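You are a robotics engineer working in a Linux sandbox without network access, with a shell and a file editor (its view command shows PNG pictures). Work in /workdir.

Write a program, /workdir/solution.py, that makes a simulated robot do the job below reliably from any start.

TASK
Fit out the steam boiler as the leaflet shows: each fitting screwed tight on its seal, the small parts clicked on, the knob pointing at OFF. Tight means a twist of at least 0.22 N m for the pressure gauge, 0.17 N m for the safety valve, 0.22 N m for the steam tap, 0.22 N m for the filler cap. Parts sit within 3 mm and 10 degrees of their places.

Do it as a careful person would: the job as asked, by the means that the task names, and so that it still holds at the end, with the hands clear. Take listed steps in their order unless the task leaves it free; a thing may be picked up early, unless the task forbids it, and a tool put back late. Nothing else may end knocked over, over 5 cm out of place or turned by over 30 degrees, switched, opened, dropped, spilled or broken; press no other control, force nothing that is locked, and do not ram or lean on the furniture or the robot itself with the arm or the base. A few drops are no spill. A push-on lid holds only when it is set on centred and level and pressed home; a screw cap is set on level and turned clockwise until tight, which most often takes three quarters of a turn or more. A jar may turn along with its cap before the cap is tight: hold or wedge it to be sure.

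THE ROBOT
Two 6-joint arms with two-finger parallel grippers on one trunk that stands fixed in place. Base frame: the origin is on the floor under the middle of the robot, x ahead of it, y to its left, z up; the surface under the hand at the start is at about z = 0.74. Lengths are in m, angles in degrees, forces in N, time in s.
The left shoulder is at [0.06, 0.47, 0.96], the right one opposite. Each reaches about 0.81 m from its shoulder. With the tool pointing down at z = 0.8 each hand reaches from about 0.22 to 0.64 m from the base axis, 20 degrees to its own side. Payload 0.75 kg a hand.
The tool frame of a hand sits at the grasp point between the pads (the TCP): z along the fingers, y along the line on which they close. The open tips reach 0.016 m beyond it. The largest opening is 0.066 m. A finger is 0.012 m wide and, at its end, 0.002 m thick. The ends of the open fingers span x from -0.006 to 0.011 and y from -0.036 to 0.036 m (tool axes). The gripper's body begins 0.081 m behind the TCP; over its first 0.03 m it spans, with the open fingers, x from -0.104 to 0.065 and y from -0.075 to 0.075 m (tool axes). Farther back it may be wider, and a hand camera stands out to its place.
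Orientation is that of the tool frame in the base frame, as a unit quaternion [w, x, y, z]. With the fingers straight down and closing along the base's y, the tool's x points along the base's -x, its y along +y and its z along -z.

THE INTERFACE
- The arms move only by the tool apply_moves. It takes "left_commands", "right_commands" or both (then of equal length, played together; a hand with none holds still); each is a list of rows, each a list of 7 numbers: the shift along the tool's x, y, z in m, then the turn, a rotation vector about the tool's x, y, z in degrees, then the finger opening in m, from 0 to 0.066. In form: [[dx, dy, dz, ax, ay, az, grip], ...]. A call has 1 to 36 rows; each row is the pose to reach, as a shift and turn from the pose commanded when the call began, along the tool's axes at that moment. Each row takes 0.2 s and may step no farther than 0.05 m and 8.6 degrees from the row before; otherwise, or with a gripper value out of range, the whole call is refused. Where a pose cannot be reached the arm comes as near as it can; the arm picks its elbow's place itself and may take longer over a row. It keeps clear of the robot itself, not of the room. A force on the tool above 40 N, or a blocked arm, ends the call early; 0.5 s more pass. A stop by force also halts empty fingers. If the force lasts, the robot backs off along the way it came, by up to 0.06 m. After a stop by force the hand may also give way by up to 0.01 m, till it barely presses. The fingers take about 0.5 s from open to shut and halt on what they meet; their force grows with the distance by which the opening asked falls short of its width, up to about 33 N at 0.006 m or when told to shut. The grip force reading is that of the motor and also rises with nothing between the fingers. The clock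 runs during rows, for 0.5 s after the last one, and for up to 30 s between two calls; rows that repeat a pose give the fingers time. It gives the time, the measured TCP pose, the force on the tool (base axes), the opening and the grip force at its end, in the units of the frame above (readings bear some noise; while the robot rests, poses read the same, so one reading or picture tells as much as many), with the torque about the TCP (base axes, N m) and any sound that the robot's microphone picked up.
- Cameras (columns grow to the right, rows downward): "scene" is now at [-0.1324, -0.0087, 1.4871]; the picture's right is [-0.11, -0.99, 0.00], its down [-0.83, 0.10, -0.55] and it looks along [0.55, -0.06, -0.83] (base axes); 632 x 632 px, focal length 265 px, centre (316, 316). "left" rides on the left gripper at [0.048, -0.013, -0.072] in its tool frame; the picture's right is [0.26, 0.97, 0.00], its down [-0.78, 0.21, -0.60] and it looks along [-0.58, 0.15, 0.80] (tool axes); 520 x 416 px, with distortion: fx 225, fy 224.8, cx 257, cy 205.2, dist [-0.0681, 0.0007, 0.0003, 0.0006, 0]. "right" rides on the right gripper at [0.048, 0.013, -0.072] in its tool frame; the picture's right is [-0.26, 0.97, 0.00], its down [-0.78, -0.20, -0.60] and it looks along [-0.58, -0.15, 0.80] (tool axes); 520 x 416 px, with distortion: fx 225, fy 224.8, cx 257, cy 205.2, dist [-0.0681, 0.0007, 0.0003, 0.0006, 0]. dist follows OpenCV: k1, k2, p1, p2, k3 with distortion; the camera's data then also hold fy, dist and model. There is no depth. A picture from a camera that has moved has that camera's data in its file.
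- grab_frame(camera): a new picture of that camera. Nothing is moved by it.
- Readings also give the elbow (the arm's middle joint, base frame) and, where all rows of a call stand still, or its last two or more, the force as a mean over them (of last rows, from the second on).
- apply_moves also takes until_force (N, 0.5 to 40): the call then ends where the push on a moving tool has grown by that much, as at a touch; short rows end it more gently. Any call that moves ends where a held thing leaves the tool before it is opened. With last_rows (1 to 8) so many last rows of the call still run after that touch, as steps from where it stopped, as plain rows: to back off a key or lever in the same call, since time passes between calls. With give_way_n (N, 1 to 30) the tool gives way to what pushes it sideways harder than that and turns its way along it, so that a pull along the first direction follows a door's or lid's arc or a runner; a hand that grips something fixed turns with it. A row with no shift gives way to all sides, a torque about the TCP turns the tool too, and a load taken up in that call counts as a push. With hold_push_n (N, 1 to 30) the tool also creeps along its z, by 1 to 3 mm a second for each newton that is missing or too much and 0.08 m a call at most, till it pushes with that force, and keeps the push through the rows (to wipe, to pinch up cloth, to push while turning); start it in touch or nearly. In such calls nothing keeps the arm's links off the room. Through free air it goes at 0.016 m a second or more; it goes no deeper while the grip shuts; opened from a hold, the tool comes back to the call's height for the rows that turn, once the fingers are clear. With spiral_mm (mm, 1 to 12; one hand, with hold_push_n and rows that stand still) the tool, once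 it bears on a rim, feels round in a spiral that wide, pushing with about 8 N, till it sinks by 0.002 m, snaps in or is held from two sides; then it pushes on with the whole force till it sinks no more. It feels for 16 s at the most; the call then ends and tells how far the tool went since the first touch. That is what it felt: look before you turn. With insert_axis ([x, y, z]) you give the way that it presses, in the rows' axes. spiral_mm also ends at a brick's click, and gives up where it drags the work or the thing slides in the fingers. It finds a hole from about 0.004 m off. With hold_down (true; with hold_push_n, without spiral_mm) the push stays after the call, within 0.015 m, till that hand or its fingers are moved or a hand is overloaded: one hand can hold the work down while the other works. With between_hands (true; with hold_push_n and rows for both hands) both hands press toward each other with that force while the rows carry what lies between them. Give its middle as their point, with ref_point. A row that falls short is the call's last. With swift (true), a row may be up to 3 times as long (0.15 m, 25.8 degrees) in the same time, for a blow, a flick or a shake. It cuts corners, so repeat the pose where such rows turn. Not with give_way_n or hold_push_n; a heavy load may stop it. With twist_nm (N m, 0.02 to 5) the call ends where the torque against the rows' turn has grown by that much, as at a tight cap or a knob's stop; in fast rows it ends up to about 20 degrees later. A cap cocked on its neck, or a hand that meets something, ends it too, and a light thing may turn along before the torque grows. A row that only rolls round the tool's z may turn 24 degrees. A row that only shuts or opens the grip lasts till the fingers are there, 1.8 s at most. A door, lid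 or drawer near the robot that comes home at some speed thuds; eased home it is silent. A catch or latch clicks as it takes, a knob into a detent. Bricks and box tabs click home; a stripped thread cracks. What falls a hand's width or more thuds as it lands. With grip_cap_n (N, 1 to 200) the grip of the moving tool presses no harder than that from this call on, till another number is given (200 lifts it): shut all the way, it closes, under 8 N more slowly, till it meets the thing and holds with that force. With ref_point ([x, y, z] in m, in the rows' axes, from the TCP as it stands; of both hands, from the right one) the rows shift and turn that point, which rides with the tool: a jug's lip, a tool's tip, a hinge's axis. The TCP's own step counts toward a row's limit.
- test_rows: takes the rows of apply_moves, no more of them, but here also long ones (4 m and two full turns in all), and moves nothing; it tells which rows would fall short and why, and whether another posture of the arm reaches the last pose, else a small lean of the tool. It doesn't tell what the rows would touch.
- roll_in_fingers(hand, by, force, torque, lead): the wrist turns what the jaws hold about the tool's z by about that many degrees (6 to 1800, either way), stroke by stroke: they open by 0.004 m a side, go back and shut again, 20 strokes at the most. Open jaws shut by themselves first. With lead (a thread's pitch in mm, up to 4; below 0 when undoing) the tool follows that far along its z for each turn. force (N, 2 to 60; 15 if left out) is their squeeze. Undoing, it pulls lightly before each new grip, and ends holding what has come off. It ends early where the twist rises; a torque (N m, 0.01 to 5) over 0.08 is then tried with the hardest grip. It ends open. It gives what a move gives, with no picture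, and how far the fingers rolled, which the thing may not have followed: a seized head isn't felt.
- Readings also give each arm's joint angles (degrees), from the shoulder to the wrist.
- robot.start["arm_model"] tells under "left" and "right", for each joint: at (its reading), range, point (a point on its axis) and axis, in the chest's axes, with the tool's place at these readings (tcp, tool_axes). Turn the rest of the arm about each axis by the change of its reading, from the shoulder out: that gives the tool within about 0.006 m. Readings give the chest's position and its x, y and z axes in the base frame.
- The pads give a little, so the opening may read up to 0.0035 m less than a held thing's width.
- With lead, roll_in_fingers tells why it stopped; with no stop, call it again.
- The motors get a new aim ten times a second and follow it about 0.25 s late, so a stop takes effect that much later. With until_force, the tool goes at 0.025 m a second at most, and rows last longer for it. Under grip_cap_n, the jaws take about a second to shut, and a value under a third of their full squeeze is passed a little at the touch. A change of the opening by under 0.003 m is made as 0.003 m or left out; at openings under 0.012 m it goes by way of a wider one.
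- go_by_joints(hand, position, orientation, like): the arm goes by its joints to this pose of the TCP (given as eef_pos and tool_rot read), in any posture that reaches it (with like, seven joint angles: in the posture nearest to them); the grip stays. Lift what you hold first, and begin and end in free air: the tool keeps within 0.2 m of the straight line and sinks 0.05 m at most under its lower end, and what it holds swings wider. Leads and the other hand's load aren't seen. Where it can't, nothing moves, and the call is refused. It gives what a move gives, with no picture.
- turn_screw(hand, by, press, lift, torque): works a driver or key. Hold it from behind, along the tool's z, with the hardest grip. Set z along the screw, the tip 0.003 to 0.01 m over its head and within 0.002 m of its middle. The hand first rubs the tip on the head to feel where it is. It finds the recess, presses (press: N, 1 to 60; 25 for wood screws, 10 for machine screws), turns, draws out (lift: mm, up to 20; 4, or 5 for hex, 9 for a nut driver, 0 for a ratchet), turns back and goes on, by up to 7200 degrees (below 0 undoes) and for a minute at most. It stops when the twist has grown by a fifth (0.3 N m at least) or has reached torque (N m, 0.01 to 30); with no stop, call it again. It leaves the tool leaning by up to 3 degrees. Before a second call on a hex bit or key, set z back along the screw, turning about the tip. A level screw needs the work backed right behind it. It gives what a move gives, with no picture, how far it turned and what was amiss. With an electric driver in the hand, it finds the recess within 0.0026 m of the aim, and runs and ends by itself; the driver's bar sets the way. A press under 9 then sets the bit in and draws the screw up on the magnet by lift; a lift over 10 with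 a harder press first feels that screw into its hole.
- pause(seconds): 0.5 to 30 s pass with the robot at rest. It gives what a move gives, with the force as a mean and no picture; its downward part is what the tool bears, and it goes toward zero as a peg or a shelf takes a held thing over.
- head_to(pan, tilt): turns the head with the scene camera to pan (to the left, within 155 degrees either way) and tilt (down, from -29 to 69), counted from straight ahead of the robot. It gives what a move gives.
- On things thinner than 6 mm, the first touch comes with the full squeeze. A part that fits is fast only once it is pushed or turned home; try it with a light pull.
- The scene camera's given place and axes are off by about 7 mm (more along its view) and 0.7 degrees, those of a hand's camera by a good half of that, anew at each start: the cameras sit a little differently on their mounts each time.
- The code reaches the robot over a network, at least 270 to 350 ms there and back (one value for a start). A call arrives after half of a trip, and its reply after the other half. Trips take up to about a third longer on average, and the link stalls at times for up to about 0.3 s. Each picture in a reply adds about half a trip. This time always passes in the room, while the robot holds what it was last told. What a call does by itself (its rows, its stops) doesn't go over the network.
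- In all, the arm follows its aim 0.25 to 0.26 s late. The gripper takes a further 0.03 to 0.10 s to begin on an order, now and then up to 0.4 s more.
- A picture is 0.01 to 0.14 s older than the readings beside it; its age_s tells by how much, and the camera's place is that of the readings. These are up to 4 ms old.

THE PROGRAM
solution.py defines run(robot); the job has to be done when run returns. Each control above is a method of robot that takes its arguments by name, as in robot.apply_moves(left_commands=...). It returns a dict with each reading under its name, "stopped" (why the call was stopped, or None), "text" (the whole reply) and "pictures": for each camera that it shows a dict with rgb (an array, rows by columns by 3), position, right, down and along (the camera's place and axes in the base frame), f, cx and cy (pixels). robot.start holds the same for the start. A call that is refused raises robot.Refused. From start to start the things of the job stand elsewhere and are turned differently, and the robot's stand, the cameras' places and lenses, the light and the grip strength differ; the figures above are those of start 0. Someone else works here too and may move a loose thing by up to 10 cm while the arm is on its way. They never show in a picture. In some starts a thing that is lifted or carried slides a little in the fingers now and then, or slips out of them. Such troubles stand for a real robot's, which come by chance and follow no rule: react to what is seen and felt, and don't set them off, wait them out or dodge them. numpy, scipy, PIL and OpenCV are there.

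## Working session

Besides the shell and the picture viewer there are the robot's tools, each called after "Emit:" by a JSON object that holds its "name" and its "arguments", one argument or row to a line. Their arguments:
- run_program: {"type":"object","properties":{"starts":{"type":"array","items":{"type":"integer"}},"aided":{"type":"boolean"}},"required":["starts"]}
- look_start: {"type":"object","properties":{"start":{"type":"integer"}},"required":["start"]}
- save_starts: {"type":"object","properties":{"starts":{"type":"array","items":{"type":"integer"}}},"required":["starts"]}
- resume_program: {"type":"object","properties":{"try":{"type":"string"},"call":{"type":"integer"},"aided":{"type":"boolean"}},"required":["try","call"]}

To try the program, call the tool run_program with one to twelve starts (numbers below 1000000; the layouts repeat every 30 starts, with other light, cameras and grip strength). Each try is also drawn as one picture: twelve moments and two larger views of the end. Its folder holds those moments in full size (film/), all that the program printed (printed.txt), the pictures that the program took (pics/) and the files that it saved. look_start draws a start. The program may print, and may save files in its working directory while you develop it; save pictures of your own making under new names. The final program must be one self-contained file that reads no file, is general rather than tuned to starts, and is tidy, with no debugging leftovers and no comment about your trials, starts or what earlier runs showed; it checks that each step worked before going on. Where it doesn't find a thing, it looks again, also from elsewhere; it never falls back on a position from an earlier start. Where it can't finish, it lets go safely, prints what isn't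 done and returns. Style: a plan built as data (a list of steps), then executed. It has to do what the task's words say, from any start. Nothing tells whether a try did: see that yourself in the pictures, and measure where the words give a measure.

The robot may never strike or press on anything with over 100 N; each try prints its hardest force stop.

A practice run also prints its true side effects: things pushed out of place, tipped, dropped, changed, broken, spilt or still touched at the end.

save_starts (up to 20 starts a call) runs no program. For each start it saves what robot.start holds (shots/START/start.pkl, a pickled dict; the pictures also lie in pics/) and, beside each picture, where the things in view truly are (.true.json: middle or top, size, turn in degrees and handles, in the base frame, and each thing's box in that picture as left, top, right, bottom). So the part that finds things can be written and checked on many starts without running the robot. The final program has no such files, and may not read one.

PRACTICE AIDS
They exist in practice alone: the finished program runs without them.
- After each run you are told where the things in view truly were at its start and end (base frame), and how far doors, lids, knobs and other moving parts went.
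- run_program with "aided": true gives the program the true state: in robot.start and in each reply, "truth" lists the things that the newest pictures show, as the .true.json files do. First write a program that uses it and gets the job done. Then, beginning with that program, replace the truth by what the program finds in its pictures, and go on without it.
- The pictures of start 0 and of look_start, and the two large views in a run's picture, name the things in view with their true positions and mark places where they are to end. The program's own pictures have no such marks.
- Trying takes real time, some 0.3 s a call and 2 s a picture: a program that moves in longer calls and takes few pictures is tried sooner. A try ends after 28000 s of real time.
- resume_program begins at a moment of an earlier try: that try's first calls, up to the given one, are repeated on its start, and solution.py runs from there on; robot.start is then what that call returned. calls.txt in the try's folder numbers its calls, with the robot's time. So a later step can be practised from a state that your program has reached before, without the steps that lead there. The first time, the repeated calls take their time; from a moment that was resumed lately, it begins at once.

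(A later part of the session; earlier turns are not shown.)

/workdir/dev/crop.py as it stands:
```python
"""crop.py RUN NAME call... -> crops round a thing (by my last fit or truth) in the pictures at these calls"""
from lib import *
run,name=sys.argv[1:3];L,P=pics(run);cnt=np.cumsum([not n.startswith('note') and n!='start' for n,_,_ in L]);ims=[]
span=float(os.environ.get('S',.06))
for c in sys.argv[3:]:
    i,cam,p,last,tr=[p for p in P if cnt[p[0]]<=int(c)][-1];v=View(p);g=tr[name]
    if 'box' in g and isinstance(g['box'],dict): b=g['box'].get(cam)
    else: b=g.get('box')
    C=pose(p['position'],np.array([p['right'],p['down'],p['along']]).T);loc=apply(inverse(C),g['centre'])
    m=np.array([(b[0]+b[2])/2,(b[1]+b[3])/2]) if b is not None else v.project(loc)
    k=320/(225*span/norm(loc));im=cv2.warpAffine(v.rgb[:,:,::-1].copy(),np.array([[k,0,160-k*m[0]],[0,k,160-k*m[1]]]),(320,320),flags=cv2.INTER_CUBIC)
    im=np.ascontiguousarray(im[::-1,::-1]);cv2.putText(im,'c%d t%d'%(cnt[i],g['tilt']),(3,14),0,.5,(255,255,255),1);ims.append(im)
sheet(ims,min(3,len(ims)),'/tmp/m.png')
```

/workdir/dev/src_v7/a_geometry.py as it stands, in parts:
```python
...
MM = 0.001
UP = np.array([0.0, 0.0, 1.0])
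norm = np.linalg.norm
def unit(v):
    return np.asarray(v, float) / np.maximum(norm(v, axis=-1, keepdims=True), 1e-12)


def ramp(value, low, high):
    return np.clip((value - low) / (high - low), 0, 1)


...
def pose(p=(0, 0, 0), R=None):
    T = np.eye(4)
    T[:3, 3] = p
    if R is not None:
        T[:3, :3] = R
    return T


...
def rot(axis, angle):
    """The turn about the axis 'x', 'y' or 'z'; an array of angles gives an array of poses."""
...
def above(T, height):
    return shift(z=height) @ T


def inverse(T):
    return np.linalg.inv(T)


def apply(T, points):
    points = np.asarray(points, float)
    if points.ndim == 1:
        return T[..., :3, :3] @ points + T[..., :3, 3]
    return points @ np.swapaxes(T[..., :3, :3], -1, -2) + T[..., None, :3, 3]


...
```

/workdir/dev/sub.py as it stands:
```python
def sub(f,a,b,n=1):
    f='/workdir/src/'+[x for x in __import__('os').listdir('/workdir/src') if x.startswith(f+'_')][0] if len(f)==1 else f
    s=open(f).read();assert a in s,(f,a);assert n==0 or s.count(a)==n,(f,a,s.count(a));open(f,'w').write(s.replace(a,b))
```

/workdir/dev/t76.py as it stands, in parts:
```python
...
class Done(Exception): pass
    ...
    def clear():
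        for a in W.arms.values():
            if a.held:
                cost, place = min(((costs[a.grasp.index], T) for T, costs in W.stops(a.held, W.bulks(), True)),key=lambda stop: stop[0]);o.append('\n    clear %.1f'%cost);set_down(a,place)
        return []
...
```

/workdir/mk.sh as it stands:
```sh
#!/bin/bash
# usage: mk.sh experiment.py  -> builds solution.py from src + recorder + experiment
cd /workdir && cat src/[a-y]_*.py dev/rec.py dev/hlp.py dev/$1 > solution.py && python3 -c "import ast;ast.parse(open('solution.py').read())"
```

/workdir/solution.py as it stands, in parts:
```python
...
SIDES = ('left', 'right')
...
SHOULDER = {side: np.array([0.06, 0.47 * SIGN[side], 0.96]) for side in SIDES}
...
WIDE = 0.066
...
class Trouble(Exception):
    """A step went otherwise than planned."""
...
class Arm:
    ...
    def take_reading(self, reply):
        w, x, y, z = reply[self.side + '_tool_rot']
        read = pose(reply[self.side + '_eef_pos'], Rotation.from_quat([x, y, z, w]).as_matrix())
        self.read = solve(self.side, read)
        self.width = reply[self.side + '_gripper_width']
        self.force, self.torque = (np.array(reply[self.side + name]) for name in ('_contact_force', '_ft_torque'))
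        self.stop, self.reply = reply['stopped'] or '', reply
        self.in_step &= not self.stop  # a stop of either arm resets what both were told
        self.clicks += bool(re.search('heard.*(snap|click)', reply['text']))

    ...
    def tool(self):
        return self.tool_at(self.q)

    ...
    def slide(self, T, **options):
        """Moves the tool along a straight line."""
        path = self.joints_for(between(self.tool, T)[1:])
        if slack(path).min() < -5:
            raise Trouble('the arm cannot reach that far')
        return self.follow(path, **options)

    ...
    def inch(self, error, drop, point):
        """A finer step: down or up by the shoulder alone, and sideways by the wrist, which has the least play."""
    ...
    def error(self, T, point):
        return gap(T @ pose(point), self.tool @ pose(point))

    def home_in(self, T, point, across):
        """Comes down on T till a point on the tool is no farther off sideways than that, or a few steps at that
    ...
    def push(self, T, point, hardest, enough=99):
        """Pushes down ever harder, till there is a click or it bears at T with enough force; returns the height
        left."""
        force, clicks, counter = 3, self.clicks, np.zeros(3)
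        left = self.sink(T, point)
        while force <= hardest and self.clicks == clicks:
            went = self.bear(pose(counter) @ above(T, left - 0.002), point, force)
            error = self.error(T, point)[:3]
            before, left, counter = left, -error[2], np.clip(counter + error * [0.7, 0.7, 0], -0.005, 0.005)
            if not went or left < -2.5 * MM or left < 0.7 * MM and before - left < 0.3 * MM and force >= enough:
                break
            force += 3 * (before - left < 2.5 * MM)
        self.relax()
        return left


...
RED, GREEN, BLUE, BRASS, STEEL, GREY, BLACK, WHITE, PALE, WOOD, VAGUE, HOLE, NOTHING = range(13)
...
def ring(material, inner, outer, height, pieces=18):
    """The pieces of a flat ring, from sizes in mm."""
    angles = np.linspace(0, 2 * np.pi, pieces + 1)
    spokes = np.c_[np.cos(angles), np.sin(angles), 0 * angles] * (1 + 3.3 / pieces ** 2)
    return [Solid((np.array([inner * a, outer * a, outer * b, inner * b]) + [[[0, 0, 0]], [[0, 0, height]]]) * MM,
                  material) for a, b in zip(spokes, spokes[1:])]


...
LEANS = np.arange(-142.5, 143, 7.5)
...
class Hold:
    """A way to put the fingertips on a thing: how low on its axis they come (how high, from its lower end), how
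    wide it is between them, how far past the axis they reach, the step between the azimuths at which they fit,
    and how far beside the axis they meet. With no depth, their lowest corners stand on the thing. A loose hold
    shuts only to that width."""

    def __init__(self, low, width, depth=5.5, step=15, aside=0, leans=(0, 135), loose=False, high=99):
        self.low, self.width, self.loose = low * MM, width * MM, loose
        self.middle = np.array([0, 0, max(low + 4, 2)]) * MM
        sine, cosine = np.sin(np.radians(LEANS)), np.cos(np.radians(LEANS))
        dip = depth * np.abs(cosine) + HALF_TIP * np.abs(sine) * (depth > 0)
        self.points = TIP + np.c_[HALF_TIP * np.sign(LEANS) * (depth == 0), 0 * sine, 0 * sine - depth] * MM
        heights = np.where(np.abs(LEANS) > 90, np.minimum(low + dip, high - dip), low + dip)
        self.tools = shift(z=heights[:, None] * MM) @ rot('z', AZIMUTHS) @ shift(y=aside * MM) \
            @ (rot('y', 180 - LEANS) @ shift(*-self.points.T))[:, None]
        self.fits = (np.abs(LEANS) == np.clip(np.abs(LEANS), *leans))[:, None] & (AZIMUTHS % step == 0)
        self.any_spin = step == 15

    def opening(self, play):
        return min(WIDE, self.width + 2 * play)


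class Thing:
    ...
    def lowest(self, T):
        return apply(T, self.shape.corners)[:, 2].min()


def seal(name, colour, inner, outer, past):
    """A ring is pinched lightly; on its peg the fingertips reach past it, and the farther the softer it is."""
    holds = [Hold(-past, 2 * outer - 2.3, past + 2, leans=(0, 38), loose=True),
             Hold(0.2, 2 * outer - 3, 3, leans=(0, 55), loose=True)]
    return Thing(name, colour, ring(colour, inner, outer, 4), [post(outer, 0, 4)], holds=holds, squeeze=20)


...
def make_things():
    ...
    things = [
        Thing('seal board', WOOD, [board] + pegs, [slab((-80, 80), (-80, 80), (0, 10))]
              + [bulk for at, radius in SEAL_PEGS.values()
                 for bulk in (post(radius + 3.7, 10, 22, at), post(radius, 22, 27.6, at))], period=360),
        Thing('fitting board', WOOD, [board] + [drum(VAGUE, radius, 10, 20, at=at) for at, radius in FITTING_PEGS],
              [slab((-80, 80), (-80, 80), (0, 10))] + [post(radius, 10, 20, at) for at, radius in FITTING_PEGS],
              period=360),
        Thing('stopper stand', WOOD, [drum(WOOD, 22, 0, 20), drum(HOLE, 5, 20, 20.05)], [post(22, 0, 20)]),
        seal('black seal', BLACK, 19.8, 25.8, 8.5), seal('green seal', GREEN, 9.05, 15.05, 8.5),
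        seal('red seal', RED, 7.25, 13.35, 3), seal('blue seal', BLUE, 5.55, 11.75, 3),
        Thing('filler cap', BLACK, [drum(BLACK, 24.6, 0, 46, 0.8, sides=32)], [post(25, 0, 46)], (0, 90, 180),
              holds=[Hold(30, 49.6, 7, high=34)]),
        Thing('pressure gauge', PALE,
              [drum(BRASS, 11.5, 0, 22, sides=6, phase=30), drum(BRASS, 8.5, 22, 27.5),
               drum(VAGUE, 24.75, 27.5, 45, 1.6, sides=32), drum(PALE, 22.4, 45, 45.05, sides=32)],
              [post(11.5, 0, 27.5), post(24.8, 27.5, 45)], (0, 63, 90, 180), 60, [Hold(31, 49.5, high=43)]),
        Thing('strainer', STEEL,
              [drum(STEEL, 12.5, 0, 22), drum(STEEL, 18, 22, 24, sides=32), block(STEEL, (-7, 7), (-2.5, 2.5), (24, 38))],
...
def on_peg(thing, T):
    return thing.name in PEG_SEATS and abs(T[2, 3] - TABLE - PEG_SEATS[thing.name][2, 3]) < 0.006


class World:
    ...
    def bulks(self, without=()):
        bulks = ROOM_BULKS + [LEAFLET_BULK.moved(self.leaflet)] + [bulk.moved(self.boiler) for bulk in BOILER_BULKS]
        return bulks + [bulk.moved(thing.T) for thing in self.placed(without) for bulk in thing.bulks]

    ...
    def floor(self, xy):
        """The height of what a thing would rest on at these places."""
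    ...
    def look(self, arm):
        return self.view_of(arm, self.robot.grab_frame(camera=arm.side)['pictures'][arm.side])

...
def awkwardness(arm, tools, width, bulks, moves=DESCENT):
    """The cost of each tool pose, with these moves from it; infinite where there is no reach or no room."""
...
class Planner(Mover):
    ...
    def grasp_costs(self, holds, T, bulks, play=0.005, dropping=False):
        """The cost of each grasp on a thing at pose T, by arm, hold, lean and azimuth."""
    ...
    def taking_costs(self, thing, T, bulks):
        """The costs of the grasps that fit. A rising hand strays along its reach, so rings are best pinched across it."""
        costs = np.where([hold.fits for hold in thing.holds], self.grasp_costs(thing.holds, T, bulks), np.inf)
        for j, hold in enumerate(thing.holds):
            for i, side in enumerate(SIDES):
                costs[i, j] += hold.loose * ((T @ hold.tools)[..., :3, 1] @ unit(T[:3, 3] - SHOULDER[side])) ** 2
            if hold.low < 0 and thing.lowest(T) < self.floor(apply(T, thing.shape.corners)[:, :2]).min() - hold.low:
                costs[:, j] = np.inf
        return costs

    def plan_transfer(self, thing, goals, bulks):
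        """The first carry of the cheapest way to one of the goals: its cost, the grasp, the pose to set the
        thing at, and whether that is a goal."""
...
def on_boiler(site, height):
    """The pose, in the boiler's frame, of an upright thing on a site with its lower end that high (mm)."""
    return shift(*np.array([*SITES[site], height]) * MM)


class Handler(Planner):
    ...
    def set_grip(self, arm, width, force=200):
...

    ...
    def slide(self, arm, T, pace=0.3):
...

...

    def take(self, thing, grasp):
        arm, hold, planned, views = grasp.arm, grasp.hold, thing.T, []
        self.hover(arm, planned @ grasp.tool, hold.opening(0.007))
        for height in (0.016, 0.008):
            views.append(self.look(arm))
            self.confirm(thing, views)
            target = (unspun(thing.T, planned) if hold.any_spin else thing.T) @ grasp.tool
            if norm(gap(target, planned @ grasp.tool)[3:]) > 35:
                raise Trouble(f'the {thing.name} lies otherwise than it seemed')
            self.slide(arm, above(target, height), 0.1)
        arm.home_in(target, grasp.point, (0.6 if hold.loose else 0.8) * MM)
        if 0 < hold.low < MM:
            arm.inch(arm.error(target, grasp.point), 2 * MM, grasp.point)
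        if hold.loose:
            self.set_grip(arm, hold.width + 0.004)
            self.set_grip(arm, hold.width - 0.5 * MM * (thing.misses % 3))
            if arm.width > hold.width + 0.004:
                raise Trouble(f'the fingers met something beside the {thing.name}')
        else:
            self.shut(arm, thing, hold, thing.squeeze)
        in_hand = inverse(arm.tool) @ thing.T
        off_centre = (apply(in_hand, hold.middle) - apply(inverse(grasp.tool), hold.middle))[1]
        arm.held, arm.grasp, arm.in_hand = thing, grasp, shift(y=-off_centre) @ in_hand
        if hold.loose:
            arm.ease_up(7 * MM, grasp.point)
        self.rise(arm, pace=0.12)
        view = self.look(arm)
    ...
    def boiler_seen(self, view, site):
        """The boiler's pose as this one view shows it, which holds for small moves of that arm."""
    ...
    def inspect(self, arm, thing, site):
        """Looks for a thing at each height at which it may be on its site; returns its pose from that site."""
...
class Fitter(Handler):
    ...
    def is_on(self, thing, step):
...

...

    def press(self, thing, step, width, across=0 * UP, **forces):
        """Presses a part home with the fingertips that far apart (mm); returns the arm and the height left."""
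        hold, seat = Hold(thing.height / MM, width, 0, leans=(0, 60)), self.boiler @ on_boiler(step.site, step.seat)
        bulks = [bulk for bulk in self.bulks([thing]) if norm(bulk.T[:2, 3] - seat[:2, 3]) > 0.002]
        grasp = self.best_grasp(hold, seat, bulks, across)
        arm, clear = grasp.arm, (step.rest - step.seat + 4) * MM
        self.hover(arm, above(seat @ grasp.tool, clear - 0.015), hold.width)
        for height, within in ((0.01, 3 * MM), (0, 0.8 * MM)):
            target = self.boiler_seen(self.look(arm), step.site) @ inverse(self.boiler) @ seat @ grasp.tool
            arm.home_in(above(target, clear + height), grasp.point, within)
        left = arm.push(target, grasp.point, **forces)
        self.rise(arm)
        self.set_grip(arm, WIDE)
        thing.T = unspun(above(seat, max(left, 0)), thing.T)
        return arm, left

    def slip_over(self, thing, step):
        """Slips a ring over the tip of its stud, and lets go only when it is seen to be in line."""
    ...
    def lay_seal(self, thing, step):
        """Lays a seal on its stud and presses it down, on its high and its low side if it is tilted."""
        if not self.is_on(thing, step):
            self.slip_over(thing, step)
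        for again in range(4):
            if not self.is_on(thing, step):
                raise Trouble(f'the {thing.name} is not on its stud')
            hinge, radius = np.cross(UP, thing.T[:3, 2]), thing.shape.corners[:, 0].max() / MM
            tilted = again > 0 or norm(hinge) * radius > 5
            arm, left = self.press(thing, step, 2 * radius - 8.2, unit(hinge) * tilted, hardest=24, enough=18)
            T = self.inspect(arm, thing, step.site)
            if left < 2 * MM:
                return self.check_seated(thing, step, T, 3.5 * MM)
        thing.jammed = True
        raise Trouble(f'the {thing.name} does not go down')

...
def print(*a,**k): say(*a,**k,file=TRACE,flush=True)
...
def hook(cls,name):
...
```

```bash
cd /workdir/dev && S=.25 python crop.py 073_start71 'black seal' 50 99 103 109 146 200; cat ../src/g_world.py
```

```text
# ---------------------------------------------------------------------------- what is known of the scene

# The unknowns of the calibration, with their usual sizes: for each arm its joint offsets, its camera's
# mount and its footing; then the height and tilt of the robot's stand, and the boiler's shift and turn.
ARM_DOUBT = [1.0, 0.6, 0.6, 3.0, 2.0, 3.5] + [3.5 * MM] * 3 + [0.35] * 3 + [1.5 * MM] * 3 + [0.15] * 2
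DOUBT = np.diag(ARM_DOUBT * 2 + [2 * MM, 0.3, 0.3, 0.012, 0.012, 1.2]) ** 2
OWN = {'left': slice(0, 17), 'right': slice(17, 34)}
CELL = 0.004
FAINT, LIKELY, SURE = 0.26, 0.38, 0.72
GRID = np.stack(np.meshgrid(np.arange(0.235, 0.83, CELL), np.arange(-0.66, 0.66, CELL), indexing='ij'), -1)


def from_above(side, point, tilt=0.0, azimuth=0.0, roll=0.0):
    """A tool pose pointing down at a point, leaning outward from the shoulder or by an azimuth from that."""
    outward = heading(np.asarray(point) - SHOULDER[side])
    return shift(*np.moveaxis(point, -1, 0)) @ rot('z', outward + azimuth) @ rot('y', 180 - tilt) @ rot('z', roll)


def on_peg(thing, T):
    return thing.name in PEG_SEATS and abs(T[2, 3] - TABLE - PEG_SEATS[thing.name][2, 3]) < 0.006


class World:
    """The arms' true joint angles, the boiler's place and the things' places, all worked out from pictures."""

    def __init__(self, robot):
        self.robot = robot
        self.arms = {}
        self.arms.update({side: Arm(robot, side, self.arms) for side in SIDES})
        self.things = make_things()
        self.rng = np.random.default_rng(0)
        self.errors, self.doubt = np.zeros(len(DOUBT)), DOUBT
        self.first_views, self.last_views = {}, {}
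        self.boiler_guess = self.leaflet = None

    # The calibration

    def mount(self, side, errors):
        return nudge(nominal_mount(side), errors[..., OWN[side]][..., 6:12])

    def stand(self, side, errors):
        zero = 0 * errors[..., :1]
        footing = nudge(np.eye(4), np.concatenate([errors[..., OWN[side]][..., 12:], zero], -1), SHOULDER[side])
        whole = np.concatenate([zero, zero, errors[..., 34:37], zero], -1)
        return nudge(np.eye(4), whole, np.array([0.45, 0, TABLE])) @ footing

    def camera(self, view, errors=None):
        errors = self.errors if errors is None else errors
        tool = forward(view.side, view.read + errors[..., OWN[view.side]][..., :6])
        return self.stand(view.side, errors) @ tool @ self.mount(view.side, errors)

    def boiler_at(self, errors):
        return shift(errors[..., 37], errors[..., 38]) @ self.boiler_guess @ rot('z', errors[..., 39])

    @property
    def boiler(self):
        return self.boiler_at(self.errors)

    def adopt(self, errors, doubt):
        self.errors, self.doubt = errors, doubt
        for side, arm in self.arms.items():
            arm.offset, arm.mount, arm.stand = errors[OWN[side]][:6], self.mount(side, errors), self.stand(side, errors)

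    def calibrate(self, targets, search_with=(), least=0.25):
        """Updates the calibration from (view, shape, place, others), if the pictures bear the fit out."""
        targets = [(view, shape, lambda x, place=place: place(self.errors + x), others)
                   for view, shape, place, others in targets]
        start, reaches = None, (3, 2, 2)
        if search_with:
            backdrops = [Backdrop(view, others) for view, _, _, others in targets]
            seeds = self.rng.multivariate_normal(0 * self.errors, 0.6 * self.doubt, 500)
            start, _ = search(lambda x: np.mean([backdrop.overlap(shape, target[2](x)) for backdrop, target, shapes
                                                 in zip(backdrops, targets, search_with) for shape in shapes], 0),
                              0.3 * self.doubt, seeds, rounds=10)
            reaches = (9, 7, 5, 4, 3, 2, 2)
        x, doubt, outlines = fit(targets, self.doubt, start, reaches)
        trusted = bool(agreement(outlines) > least and sum(outline.support for outline in outlines) > 40)
        if trusted:
            self.adopt(self.errors + x, doubt)
        return trusted

    def finger_targets(self, view):
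        return [(view, finger, lambda errors, s=s: inverse(self.mount(view.side, errors)) @ shift(y=s * view.width / 2),
                 self.hand_bodies(view)[2:]) for finger, s in zip(FINGER, (1, -1))]

    def boiler_target(self, view):
        others = [body for body in self.bodies(view) if body[0] is not BOILER]
        return view, BOILER, lambda errors: inverse(self.camera(view, errors)) @ self.boiler_at(errors), others

    def calibrate_mount(self, view):
        """Fits the camera's mount to the open fingers in its picture."""
        self.first_views[view.side] = view
        self.calibrate(self.finger_targets(view), [[finger] for finger in FINGER])

    def calibrate_on_boiler(self, view, searching=False):
        view.shows_boiler = self.calibrate([self.boiler_target(view)], [[BOILER, BOILER_MARKS]] * searching)
        return view.shows_boiler

    def calibrate_afresh(self, views):
        """Solves for the whole calibration from all these views at once."""
        targets = [self.boiler_target(view) for view in views if view.shows_boiler]
        targets += [target for view in views for target in self.finger_targets(view)]
        errors, doubt, _ = fit(targets, DOUBT, self.errors, (4, 3, 2, 2))
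        self.adopt(errors, doubt)

    def find_fixtures(self, picture):
        """A first place for the boiler, and the leaflet's, from a picture of the head camera."""
        view = View(picture)
        back = inverse(pose(picture['position'], np.array([picture['right'], picture['down'], picture['along']]).T))
        backdrop = Backdrop(view, [])

        def place(x, height):
            return shift(x[..., 0], x[..., 1], height + x[..., 2]) @ rot('z', x[..., 3])

        def locate(shapes, xs, ys, height, turn_doubt):
            seeds = np.array([(x, y, 0, 0) for x in xs for y in ys])
            doubt = np.diag([0.008, 0.008, 0.005, turn_doubt]) ** 2
            x, score = search(lambda x: np.mean([backdrop.overlap(shape, back @ place(x, height))
                                                 for shape in shapes], 0), doubt, seeds)
            x += fit([(view, shapes[0], lambda dx: back @ place(x + dx, height), [])], doubt)[0]
            return place(x * [1, 1, 0, 1], height), score

        across = np.arange(-0.2, 0.21, 0.012)
        boiler, score = locate([BOILER, BOILER_MARKS], np.arange(0.36, 0.61, 0.012), across, TABLE + BOILER_HEIGHT, 1)
        self.boiler_guess = pose(boiler[:3, 3])
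        self.leaflet = locate([LEAFLET], np.arange(0.64, 0.79, 0.02), across[::2], TABLE, 4)[0]
        return score > 0.25

    # What stands where

    def placed(self, without=()):
        held = [arm.held for arm in self.arms.values()]
        return [thing for thing in self.things.values()
                if thing.T is not None and thing not in without and thing not in held]

    def bulks(self, without=()):
        bulks = ROOM_BULKS + [LEAFLET_BULK.moved(self.leaflet)] + [bulk.moved(self.boiler) for bulk in BOILER_BULKS]
        return bulks + [bulk.moved(thing.T) for thing in self.placed(without) for bulk in thing.bulks]

    def hand_bodies(self, view, without=()):
        back = inverse(self.arms[view.side].mount)
        load = [] if view.held is None or view.held in without else [(view.held.shape, back @ view.in_hand)]
        return [(shape, back @ shift(y=s * view.width / 2)) for pair in (FINGER, KNUCKLE)
                for shape, s in zip(pair, (1, -1))] + load

    def bodies(self, view, without=()):
        """All known bodies in the frame of a view's camera."""
        back = inverse(self.camera(view))
        standing = [(shape, self.boiler) for shape in (BOILER, BOILER_FOOT, OFF_TABLE)] + [(LEAFLET, self.leaflet)]
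        standing += [(thing.shape, thing.T) for thing in self.placed(without)]
        return self.hand_bodies(view, without) + [(shape, back @ T) for shape, T in standing]

    def floor(self, xy):
        """The height of what a thing would rest on at these places."""
        supports = [bulk.moved(self.boiler) for bulk in BOILER_BULKS]
        supports += [bulk.moved(thing.T) for thing in self.placed() if thing.colour == WOOD for bulk in thing.bulks]
        height = np.full(xy.shape[:-1], TABLE)
        for bulk in supports:
            inside = bulk.distance(np.concatenate([xy, np.full(height.shape + (1,), bulk.T[2, 3])], -1)) < 0
            height = np.maximum(height, inside * (bulk.T[2, 3] + bulk.half[2]))
        return height

    # Looking

    def view_of(self, arm, picture):
        view = View(picture)
        view.side, view.read, view.width = arm.side, arm.read, arm.width
        view.held, view.in_hand, view.window = arm.held, arm.in_hand, None
        self.last_views[arm.side] = view
        return view

    def look(self, arm):
        return self.view_of(arm, self.robot.grab_frame(camera=arm.side)['pictures'][arm.side])

    def sharpness(self, view, camera, points, distance):
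        """From 0 to 1, how well a view from that pose would show each point, past the open or loaded fingers."""
        view = self.first_views[view.side] if view.held is None else view
        if view.window is None:
            clear = np.isinf(Backdrop(view, self.hand_bodies(view)).distance)
            view.window = cv2.erode(clear.astype(np.uint8), np.ones((7, 7) if view.held is None else (3, 3))) > 0
        local = apply(inverse(camera), points)
        pixels, far = view.project(local), norm(local, axis=1)
        shows = view.contains(pixels, 20) & (local[:, 2] > 0.6 * far) & view.window[view.cells(pixels, 4)]
        rays = unit(points - camera[:3, 3])
        for solid, T in ((BOILER_BOX, self.boiler), (LEAFLET.solids[0], self.leaflet)):
            shows &= solid.hit(apply(inverse(T), camera[:3, 3]), rays @ T[:3, :3]) > far
        return shows * np.minimum(1, (distance / far) ** 2) * ramp(-rays[:, 2], 0.2, 0.65)

    def coverage(self, views, points, distance):
        return sum(self.sharpness(view, self.camera(view), points, distance) for view in views)

    def balls(self, arm):
        balls = hand_balls(max(arm.grip, arm.width))
        return balls if arm.held is None else np.vstack([balls, arm.held.surface(arm.in_hand) + [0, 0, 0, 0.002]])

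    def vantage(self, arm, points, worth, distance, bulks, unlike=()):
        """How much of what is worth seeing a hand's camera can show, and from which joint angles;
        postures like those of the given views count less."""
        count, uniform = 2000, self.rng.uniform
        back = uniform(0.7, 1.25, count) * distance - 0.075
        tools = from_above(arm.side, points[self.rng.choice(len(points), count, p=worth / worth.sum())],
                           uniform(0, 55, count), uniform(-130, 130, count), uniform(-180, 180, count)) \
            @ shift(uniform(-0.05, 0.4, count) * back - 0.01, 0, -back)
        q = arm.joints_for(tools)
        usable = np.flatnonzero((slack(q) > 2) & (tools[:, 1, 3] * SIGN[arm.side] > -0.15))[:250]
        if len(usable):
            usable = usable[clearance(tools[usable], self.balls(arm), bulks) > 0.022][:110]
        like = (self.first_views if arm.held is None else self.last_views)[arm.side]
        gains = np.array([worth @ self.sharpness(like, tools[i] @ arm.mount, points, distance) for i in usable])
        gains /= 1 + np.abs(q[usable] - arm.q).max(1) / 700
        for view in unlike:
            gains *= ramp(norm((q[usable] - view.read) * [2, 1.5, 1.5, 1, 1, 0.7], axis=1), 10, 130)
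        return (gains.max(), q[usable[gains.argmax()]]) if len(gains) else (0.0, None)

    # Finding things

    def refine(self, thing, T, views, doubt, shape=None, reaches=(6, 5, 4, 3, 2, 2)):
        """The pose near T at which the thing's outline lies on the pictures' edges, and how well it does."""
        shape, centre = shape or thing.shape, thing.middle
        scenes = [(view, inverse(self.camera(view)), self.bodies(view, [thing])) for view in views]
        x, _, outlines = fit([(view, shape, lambda x, back=back: back @ vary(T, centre, x), others)
                              for view, back, others in scenes], np.diag(doubt) ** 2, reaches=reaches)
        return vary(T, centre, x), outlines

    def best_spin(self, thing, T, views, shape):
        """T turned about its axis to where a spout, a mark or a corner shows."""
        spins = T @ rot('z', np.arange(0, thing.period or 1, 90 if thing.colour == WOOD else 15))
        lowest = np.array([thing.lowest(spin) for spin in spins])
        spins = spins[lowest > lowest.max() - 0.003]
        scenes = [(view, inverse(self.camera(view)), self.bodies(view, [thing])) for view in views]
        return T if len(spins) == 1 else max(spins, key=lambda spin: sum(
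            Outline(view, shape, back @ spin, others, 3).support for view, back, others in scenes))

    def uneven(self, thing, T):
        under = apply(T, thing.middle)[:2] + thing.shape.radius * np.vstack([(0, 0), rot('z', AZIMUTHS)[:, :2, 0]])
        return thing.colour != WOOD and not on_peg(thing, T) and np.ptp(self.floor(under)) > 0.003

    def rest_doubt(self, thing, T, spread, swing):
        """How far a resting thing may be from T, in the order of vary(); on level ground its tilt is known."""
        uneven, lying = self.uneven(thing, T), abs(T[2, 2]) < 0.8
        tipping = 4 if uneven else 2 if lying else 0.3
        return np.array([spread, spread, (4 if uneven else 2) * MM, tipping, tipping, swing if lying else 0.1, 10])

    def grounded(self, thing, T, rest):
        """T on the peg that it is close to, or else at the height of a resting pose if the ground is even."""
        board = self.things['seal board']
        if thing.name in PEG_SEATS and board.T is not None and norm(gap(board.T @ PEG_SEATS[thing.name], T)[:3]) < 0.012:
            return board.T @ PEG_SEATS[thing.name]
        return T if self.uneven(thing, T) else above(T, apply(rest, thing.middle)[2] - apply(T, thing.middle)[2])

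    def sightings(self, thing, colour, backdrops):
        """The places where most views show a patch of one of the thing's colours."""
        height = apply(thing.resting(thing.tilts[0], 0, 0, 0), thing.patch(colour))[2]
        points = np.dstack([GRID, self.floor(GRID) + height])
        seen = weight = 0
        for backdrop in backdrops:
            local = apply(inverse(self.camera(backdrop.view)), points)
            shows, likeness = backdrop.evidence(local, colour)
            shows = shows / (norm(local, axis=-1) ** 2 + 0.05) * 0.1
            seen, weight = seen + shows * likeness, weight + shows
        size = 0.4 * thing.shape.radius / CELL
        near, wide = (cv2.GaussianBlur(seen / (weight + 0.15), (0, 0), size * k) for k in (1, 2.5))
        response = near - 0.7 * wide
        peaks = (response == cv2.dilate(response, np.ones((2 * int(2 * size) + 3,) * 2))) & (response > 0.06)
        return GRID[peaks][np.argsort(-response[peaks])[:4]]

    def try_at(self, thing, T, backdrops, pivot=None):
        """The merit of the best pose for the thing resting about as at T, turned anyhow round a pivot, and that pose."""
        shape, tilt = thing.whole, angle_between(T[:3, 2], UP)
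        probes = apply(T, shape.centre) + 0.6 * shape.radius * np.vstack([np.eye(3), -np.eye(3)[:2]])
        shown = [self.coverage([backdrop.view], probes, 0.1).mean() for backdrop in backdrops]
        backdrops = [backdrops[i] for i in np.argsort(shown)[::-1][:3] if shown[i] > 0.15 * max(shown)]
        if not backdrops:
            return 0.0, None
        views, lying = [backdrop.view for backdrop in backdrops], 20 < tilt < 160
        pivot = thing.middle if pivot is None else pivot
        backs = [inverse(self.camera(view)) for view in views]

        def overlap(poses):
            return np.mean([backdrop.overlap(shape, back @ poses) for backdrop, back in zip(backdrops, backs)], 0)

        yaws, spins = range(0, 360 if lying else 1, 20), range(0, thing.period or 1, 90 if lying else 15)
        seeds = np.array([(0, 0, 0, 0, 0, yaw, spin) for yaw in yaws for spin in spins], float)
        doubt = self.rest_doubt(thing, T, 0.002 + 0.12 * shape.radius, 12)
        x, score = search(lambda x: overlap(vary(T, pivot, x)), np.diag(doubt) ** 2, seeds)
        best = (0.0, None)
        for flip in (0, 180)[:1 + lying]:
            if score > 0.1 and best[0] < SURE:
                found, _ = self.refine(thing, vary(T, pivot, x + flip * np.eye(7)[5]), views, doubt, shape, (6, 4))
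                found = self.best_spin(thing, found, views, shape)
                found, outlines = self.refine(thing, found, views, doubt, shape, (4, 3, 2))
                merit = agreement(outlines) + 0.3 * overlap(found[None])[0] - 0.1 * (abs(tilt - thing.tilts[0]) > 20)
                best = max(best, (merit, self.grounded(thing, found, T)), key=lambda claim: claim[0])
        return best

    def claim(self, thing, backdrops):
        """The merit of the thing's likeliest pose in these views, and that pose."""
        board, best = self.things['seal board'], (0.0, None)
        pegs = [board.T @ PEG_SEATS[thing.name]] if thing.name in PEG_SEATS and board.T is not None else []
        starts = [(T, thing.middle) for T in pegs + thing.haunts]
        for colour in thing.clues:
            places, patch = self.sightings(thing, colour, backdrops), thing.patch(colour)
            for tilt in thing.tilts:
                beside = apply(thing.resting(tilt, 0, 0, 0), patch)[:2]
                starts += [(thing.resting(tilt, *xy - beside, self.floor(xy)), patch) for xy in places]
        for T, pivot in starts:
            if best[0] < SURE:
                best = max(best, self.try_at(thing, T, backdrops, pivot), key=lambda found: found[0])
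        return best

    def identify(self, views):
        """Places the things that are not yet placed: the wooden ones in turn, then whichever shows best."""
        missing = [thing for thing in self.things.values() if thing.T is None]
        for group in [[t] for t in missing if t.colour == WOOD] + [[t for t in missing if t.colour != WOOD]]:
            claims = {}
            while group:
                if len(claims) < len(group):
                    backdrops = [Backdrop(view, self.bodies(view)) for view in views]
                    claims.update({thing: self.claim(thing, backdrops) for thing in group if thing not in claims})
                winner = max(group, key=lambda thing: claims[thing][0])
                if claims[winner][0] < LIKELY:
                    break
                winner.T = claims.pop(winner)[1]
                group.remove(winner)
                claims = {thing: (merit, T) for thing, (merit, T) in claims.items() if T is None or norm(
                    apply(T, thing.middle) - winner.centre) > 0.7 * (thing.shape.radius + winner.shape.radius)}

    def review(self, views):
        """Places anew whatever these views show not to be where it was, and what is missing."""
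        gone = {}
        for thing in self.placed():
            if not thing.fitted and self.coverage(views, thing.centre[None], 0.2)[0] > 0.9:
                backdrops = [Backdrop(view, self.bodies(view, [thing])) for view in views]
                if self.try_at(thing, thing.T, backdrops)[0] < LIKELY:
                    gone[thing], thing.T = thing.T, None
        self.identify(views)
        for thing, T in gone.items():
            thing.T = T if thing.T is None else thing.T
```

View /tmp/m.png

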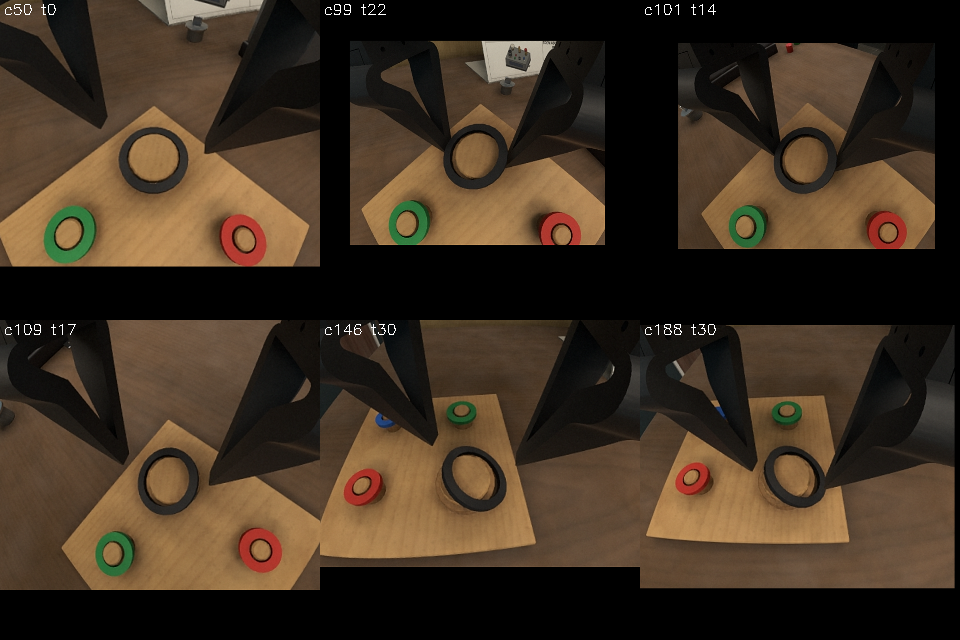

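```bash
cd /workdir/dev && python cs.py 073_start65 263-272; python cs.py 073_start64 253-259 271-279; cat sub.py; cat e30.py; cat ../src/h_moves.py
```

```text
263 ap r 7 p [302.  75. 776.] q [ 71.  50.  69. -20.  44.  46.] F [0. 4. 6.] w21.1/21.4 g0 
264 pic right
265 ap r 4 p [302.  75. 766.] q [ 71.  52.  68. -21.  44.  47.] F [ -6. -17.   5.] w21.1/21.4 g0 
266 ap r 2 p [303.  76. 762.] q [ 71.  52.  68. -21.  43.  47.] F [ -6. -18.   4.] w21.1/21.4 g0 
267 ap r 2 p [303.  76. 761.] q [ 71.  52.  68. -21.  44.  47.] F [-2. -4.  5.] w21.1/21.4 g0 
268 ap r 2 p [302.  76. 760.] q [ 71.  53.  68. -21.  43.  47.] F [-3. -6.  4.] w21.1/21.4 g0 
269 ap r 2 p [302.  75. 758.] q [ 71.  53.  67. -21.  44.  47.] F [ -5. -14.   5.] w21.1/21.4 g0 
270 ap r 2 p [302.  76. 759.] q [ 71.  53.  67. -21.  44.  47.] F [1. 1. 1.] w5.3/0.0 g0 in row 1 (right hand): the force on the tool passed its limit 
271 ap r 13 p [302.  75. 802.] q [ 71.  48.  67. -20.  48.  45.] F [ 2.  7. -8.] w3.9/0.0 g18 
272 pic right
253 pic right
254 ap r 3 p [338.  38. 765.] q [ 69.  49.  76. -37.  41.  76.] F [-2. -9.  5.] w21.8/21.4 g0 
255 ap r 2 p [338.  38. 759.] q [ 69.  50.  76. -37.  41.  76.] F [ -5. -14.   6.] w21.8/21.4 g0 
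256 ap r 2 p [339.  39. 759.] q [ 69.  50.  76. -38.  40.  77.] F [ -6. -19.   5.] w21.8/21.4 g0 
257 ap r 2 p [339.  40. 759.] q [ 69.  50.  76. -38.  40.  77.] F [ -4. -10.   5.] w3.8/0.0 g20 
258 ap r 13 p [339.  40. 798.] q [ 69.  46.  76. -35.  44.  73.] F [  7.  16. -10.] w3.8/0.0 g21 
259 pic right
271 pic right
272 ap r 2 p [537. -34. 888.] q [42. 45. 58.  3. 47. -5.] F [-8. -8.  2.] w3.8/0.0 g20 
273 ap r 2 p [537. -34. 888.] q [42. 45. 58.  3. 47. -5.] F [-8. -8.  2.] w3.8/0.0 g21 
274 ap r 2 p [536. -35. 886.] q [42. 45. 58.  3. 47. -5.] F [-8. -6.  1.] w3.8/0.0 g20 
275 ap r 2 p [536. -35. 886.] q [42. 45. 59.  3. 47. -5.] F [-12. -11.   1.] w3.8/0.0 g20 
276 ap r 2 p [535. -35. 883.] q [42. 45. 59.  3. 47. -5.] F [-16. -15.  -1.] w3.8/0.0 g21 
277 ap r 2 p [535. -36. 882.] q [42. 45. 59.  3. 47. -5.] F [-18. -18.   1.] w3.8/0.0 g20 
278 ap r 2 p [536. -35. 877.] q [42. 46. 58.  3. 47. -5.] F [-13. -12.   2.] w3.8/0.0 g20 
279 pic right
def sub(f,a,b,n=1):
    f='/workdir/src/'+[x for x in __import__('os').listdir('/workdir/src') if x.startswith(f+'_')][0] if len(f)==1 else f
    s=open(f).read();assert a in s,(f,a);assert n==0 or s.count(a)==n,(f,a,s.count(a));open(f,'w').write(s.replace(a,b))
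def main(robot):
    global TRIES;TRIES=4
    simple(fresh(robot),plan=FITTING[:4],limit=800)


# ---------------------------------------------------------------------------- getting about and looking round

TABLE_CLUTTER = slab((230, 900), (-700, 700), (740, 815))
BOILER_CLUTTER = slab((-90, 100), (-148, 148), (0, 45))
SURVEY_POINTS = GRID[::7, ::7].reshape(-1, 2)


class Mover(World):
    """Moves one arm at a time, while the other waits aside."""

    def rest_posture(self, side):
        return solve(side, from_above(side, [0.30, 0.42 * SIGN[side], 1.06]))

    def go(self, arm, q, bulks=None):
        """Takes an arm to these joint angles by a free way."""
        for other in self.arms.values():
            if other is not arm and np.abs(other.q - self.rest_posture(other.side))[:3].max() > 12:
                self.travel(other, self.rest_posture(other.side), bulks)
        self.travel(arm, q, bulks)

    def travel(self, arm, q, bulks):
        bulks = self.bulks() if bulks is None else bulks
        if not arm.in_step:
            arm.jump(arm.q)
        for margin in (0.028, 0.015, 0.006):
            path = route(arm, arm.q, q, self.balls(arm), bulks, margin)
            if path is not None:
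                break
        else:
            raise Trouble(f'no free way for the {arm.side} arm')
        arm.insist(arm.follow(path[1:], pace=0.9 if margin > 0.02 and not arm.cradling else 0.5))

    def sweep(self, arm, points, worth, views, distance, most, bulks):
        """Takes pictures of those points that the views so far show least, while that pays."""
        arm.grip = WIDE if arm.held is None else arm.grip
        for _ in range(most if worth.any() else 0):
            wanted = worth * 0.3 ** self.coverage(views, points, distance)
            gain, q = self.vantage(arm, points, wanted, distance, bulks)
            if gain < 0.02 * worth.sum():
                return
            self.go(arm, q, bulks)
            views.append(self.look(arm))
            self.calibrate_on_boiler(views[-1])

    def field(self, side):
        """Points just over the table and the boiler, and how far each is this arm's to look at."""
        points = np.c_[SURVEY_POINTS, self.floor(SURVEY_POINTS) + 0.015]
        open_ = (norm(points - SHOULDER[side], axis=1) < 0.8) & (LEAFLET_BULK.moved(self.leaflet).distance(points) > 0.02)
        return points, open_ * ramp(points[:, 1] * SIGN[side], -0.08, 0.02) * ramp(np.abs(points[:, 1]), 0.7, 0.55)

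    def survey(self):
        """Calibrates both arms on the boiler and finds what lies on the table."""
        views = [self.view_of(arm, self.robot.start['pictures'][side]) for side, arm in self.arms.items()]
        for view in views:
            self.calibrate_mount(view)
        for side, arm in self.arms.items():
            arm.jump(self.rest_posture(side))
        if not self.find_fixtures(self.robot.grab_frame(camera='scene')['pictures']['scene']):
            raise Trouble('the boiler is not in sight')
        for view in views:
            self.calibrate_on_boiler(view, searching=True)
        for side, arm in self.arms.items():
            own = [view for view in views if view.side == side and view.shows_boiler]
            for distance in (0.3, 0.24, 0.22, 0.2, 0.2, 0.24, 0.24):
                if len(own) < 5:
                    marks, bulks = apply(self.boiler, BOILER_MARKS.centres), self.bulks() + [TABLE_CLUTTER]
                    self.go(arm, self.vantage(arm, marks + 0.005 * UP, np.ones(len(marks)), distance, bulks, own)[1], bulks)
                    views.append(self.look(arm))
                    own += [views[-1]] * self.calibrate_on_boiler(views[-1], searching=len(own) < 4)
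            if len(own) < 4:
                raise Trouble(f'the {side} camera cannot make out the boiler')
            points, worth = self.field(side)
            self.sweep(arm, points, worth * (points[:, 2] < 0.8), views, 0.3, 7, bulks)
        self.calibrate_afresh(views)
        self.identify(views)
        for arm in list(self.arms.values())[::-1] * 2:
            if any(thing.T is None for thing in self.things.values()):
                points, worth = self.field(arm.side)
                self.sweep(arm, points, worth * (points[:, 2] < 0.8), views, 0.2, 4, self.bulks() + [TABLE_CLUTTER])
                self.identify(views)

    def find(self, thing, places, views=()):
        """Looks for a thing in the given views, then in new ones: round the places where it may be, and farther and
        farther off."""
        bulks, views = self.bulks() + [TABLE_CLUTTER, BOILER_CLUTTER.moved(self.boiler)], list(views)
        thing.T = None
        if views:
            self.identify(views)
        arms = sorted(self.arms.values(), key=lambda arm: norm(places[-1] - SHOULDER[arm.side]))
        for radius, distance, most in ((0.06, 0.19, 3), (0.15, 0.22, 3), (0.3, 0.26, 4), (2, 0.26, 7), (2, 0.2, 8)):
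            for arm in arms:
                if thing.T is not None:
                    return
                points, worth = self.field(arm.side)
                off, count = norm(points[:, None, :2] - np.array(places)[:, :2], axis=2).min(1), len(views)
                self.sweep(arm, points, worth * (off < radius), views, distance, most, bulks)
                if len(views) > count:
                    self.review(views)
        if thing.T is None:
            raise Hopeless(f'the {thing.name} is nowhere to be seen')
```

```bash
cd /workdir/dev && cp -r ../src src_v8 && cat > ed6.py <<'EOF'
from sub import sub
sub('b',"""        self.width = reply[self.side + '_gripper_width']
""","""        self.width, self.squeeze = reply[self.side + '_gripper_width'], reply[self.side + '_grasp_force']
""")
sub('b',"left < 0.7 * MM and before - left","left < 2 * MM and before - left")
sub('f',"""    and how far beside the axis they meet. With no depth, their lowest corners stand on the thing. A loose hold
    shuts only to that width.\"\"\"""","""    and how far beside the axis they meet. With no depth, their lowest corners stand on the thing. A loose hold
    shuts only to that width, and names the most force with which the thing still comes off its peg.\"\"\"""")
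sub('f',"loose=False, high=99","loose=0, high=99")
sub('f',"""        self.any_spin = step == 15
""","""        self.any_spin, self.widest = step == 15, 2 * (aside - 1.5) * MM if aside else WIDE
""")
sub('f',"return min(WIDE, self.width + 2 * play)","return min(self.widest, self.width + 2 * play)")
sub('f','''def seal(name, colour, inner, outer, past):
    """A ring is pinched lightly; on its peg the fingertips reach past it, and the farther the softer it is."""
    holds = [Hold(-past, 2 * outer - 2.3, past + 2, leans=(0, 38), loose=True),
             Hold(0.2, 2 * outer - 3, 3, leans=(0, 55), loose=True)]''','''def seal(name, colour, inner, outer, past, force):
    """A ring is cradled between fingertips that reach past it, or taken by its wall where it lies flat."""
    holds = [Hold(-past, 2 * outer - 2.1, past + 2, leans=(0, 60), loose=force),
             Hold(1.4, 6.5, 3, aside=(outer + inner - 1) / 2, leans=(0, 55))]''')
sub('f',"""seal('black seal', BLACK, 19.8, 25.8, 8.5), seal('green seal', GREEN, 9.05, 15.05, 8.5),
        seal('red seal', RED, 7.25, 13.35, 3), seal('blue seal', BLUE, 5.55, 11.75, 3),""","""seal('black seal', BLACK, 19.8, 25.8, 8.5, 1.6), seal('green seal', GREEN, 9.05, 15.05, 8.5, 1.6),
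        seal('red seal', RED, 7.25, 13.35, 4, 24), seal('blue seal', BLUE, 5.55, 11.75, 4, 24),""")
sub('i',"costs[i, j] += hold.loose * (","costs[i, j] += bool(hold.loose) * (")
sub('i',"""        costs = np.where([hold.fits for hold in thing.holds], self.grasp_costs(thing.holds, T, bulks), np.inf)
        for j, hold in enumerate(thing.holds):
            for i, side in enumerate(SIDES):
                costs[i, j] += bool(hold.loose) * ((T @ hold.tools)[..., :3, 1] @ unit(T[:3, 3] - SHOULDER[side])) ** 2
            if hold.low < 0 and thing.lowest(T) < self.floor(apply(T, thing.shape.corners)[:, :2]).min() - hold.low:
                costs[:, j] = np.inf
        return costs
""","""        costs = np.where([hold.fits for hold in thing.holds], self.grasp_costs(thing.holds, T, bulks), np.inf)
        hold = thing.holds[0]
        if hold.loose:
            for i, side in enumerate(SIDES):
                costs[i, 0] += ((T @ hold.tools)[..., :3, 1] @ unit(T[:3, 3] - SHOULDER[side])) ** 2
            costs[:, 0] += 2 * ramp(np.abs(LEANS[:, None]), 30, 60)
            if thing.lowest(T) < self.floor(apply(T, thing.shape.corners)[:, :2]).min() - hold.low * abs(T[2, 2]):
                costs[:, 0] = np.inf
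        return costs
""")
sub('j','''    def take(self, thing, grasp):''','''    def cradle(self, thing, grasp, target):
        """Closes lightly on a ring. Where that pins it to its peg, the hand tries a little farther round."""
        arm, hold, opening = grasp.arm, grasp.hold, grasp.hold.opening(0.006)
        others = thing.T @ rot('z', np.array([22, -22, 11, -11, 0])) @ inverse(thing.T) @ target
        others = list(others[np.isfinite(awkwardness(arm, others, opening, self.bulks([thing])))])
        for width in hold.width + 0.2 * MM * np.arange(6):
            self.set_grip(arm, width + 0.004)
            self.set_grip(arm, width)
            if arm.width < width + 0.004 and (arm.squeeze < hold.loose or not on_peg(thing, thing.T)):
                return
            self.set_grip(arm, opening)
            target = others.pop(0) if others else target
            self.slide(arm, above(target, 0.006), 0.2)
            arm.home_in(target, grasp.point, 0.6 * MM)
        raise Trouble(f'the {thing.name} does not come free between the fingers')

    def take(self, thing, grasp):''')
sub('j','''        if 0 < hold.low < MM:
            arm.inch(arm.error(target, grasp.point), 2 * MM, grasp.point)
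        if hold.loose:
            self.set_grip(arm, hold.width + 0.004)
            self.set_grip(arm, hold.width - 0.5 * MM * (thing.misses % 3))
            if arm.width > hold.width + 0.004:
                raise Trouble(f'the fingers met something beside the {thing.name}')
''','''        if hold.loose:
            self.cradle(thing, grasp, target)
''')
sub('k','''    def press(self, thing, step, width, across=0 * UP, **forces):
        """Presses a part home with the fingertips that far apart (mm); returns the arm and the height left."""
        hold, seat = Hold(thing.height / MM, width, 0, leans=(0, 60)), self.boiler @ on_boiler(step.site, step.seat)
''','''    def press(self, thing, step, width, across=0 * UP, aside=0 * UP, **forces):
        """Presses a part home with the fingertips that far apart (mm); returns the arm and the height left."""
        hold, seat = Hold(thing.height / MM, width, 0, leans=(0, 60)), self.boiler @ on_boiler(step.site, step.seat)
''')
sub('k',"""            target = self.boiler_seen(self.look(arm), step.site) @ inverse(self.boiler) @ seat @ grasp.tool
""","""            target = self.boiler_seen(self.look(arm), step.site) @ inverse(self.boiler) @ pose(aside) @ seat @ grasp.tool
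""")
sub('k','''        """Lays a seal on its stud and presses it down, on its high and its low side if it is tilted."""
        if not self.is_on(thing, step):
            self.slip_over(thing, step)
        for again in range(4):
            if not self.is_on(thing, step):
                raise Trouble(f'the {thing.name} is not on its stud')
            hinge, radius = np.cross(UP, thing.T[:3, 2]), thing.shape.corners[:, 0].max() / MM
            tilted = again > 0 or norm(hinge) * radius > 5
            arm, left = self.press(thing, step, 2 * radius - 8.2, unit(hinge) * tilted, hardest=24, enough=18)
            T = self.inspect(arm, thing, step.site)
            if left < 2 * MM:
''','''        """Lays a seal on its stud and presses it down, on its high and its low side if it is tilted or binds."""
        radius, hinge = thing.shape.corners[:, 0].max() / MM, 0 * UP
        if not self.is_on(thing, step):
            self.slip_over(thing, step)
        for _ in range(5):
            if not self.is_on(thing, step):
                raise Trouble(f'the {thing.name} is not on its stud')
            slope = thing.T[:3, 2] * [1, 1, 0]
            hinge = unit(np.cross(UP, slope)) if norm(slope) > 0.17 else hinge
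            arm, left = self.press(thing, step, 2 * radius - 8.2, hinge, slope * thing.height, hardest=21, enough=12)
            T, hinge = self.inspect(arm, thing, step.site), arm.tool[:3, 1]
            if left < 2 * MM:
''')
EOF
python ed6.py; grep -n "dropping" ../src/*.py; cd ..; ./mk.sh e30.py; python -c "import ast;ast.parse(open('solution.py').read())"; grep -n "def ramp" -A4 src/a_geometry.py
```

```text
../src/i_grasps.py:46:    def grasp_costs(self, holds, T, bulks, play=0.005, dropping=False):
../src/i_grasps.py:51:                tools = above(T, max(0, MM - hold.low) * dropping) @ hold.tools[hold.fits.any(1)]
../src/i_grasps.py:68:    def by_spin(self, thing, T, spins, bulks, dropping=False):
../src/i_grasps.py:70:        costs = self.grasp_costs(thing.holds, T, bulks, 0.004, dropping)
../src/i_grasps.py:83:    def stops(self, thing, bulks, dropping, tilts=None):
../src/i_grasps.py:91:                    found += self.by_spin(thing, shift(x, y) @ rot('z', yaw) @ T, spins, bulks, dropping)
23:def ramp(value, low, high):
24-    return np.clip((value - low) / (high - low), 0, 1)
25-
26-
27-def turn(vector):
```

```bash
cd /workdir && cat >> dev/hlp.py <<'EOF'
GR=[]
@hook(Handler,'set_grip')
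def _(old,W,arm,w,*a):
    old(W,arm,w,*a);GR.append((w,arm.width,arm.squeeze))
@hook(Handler,'cradle')
def _(old,W,th,g,T):
    GR.clear()
    try: old(W,th,g,T)
    finally: print('  cradle',' '.join('%.1f>%.1f/%.1f'%(a*1e3,b*1e3,c) for a,b,c in GR[1::3]))
EOF
sed -i 's/limit=800/limit=1000/' dev/e30.py; ./mk.sh e30.py; python -c "import ast;ast.parse(open('solution.py').read())"
```

```text
(no output)
```

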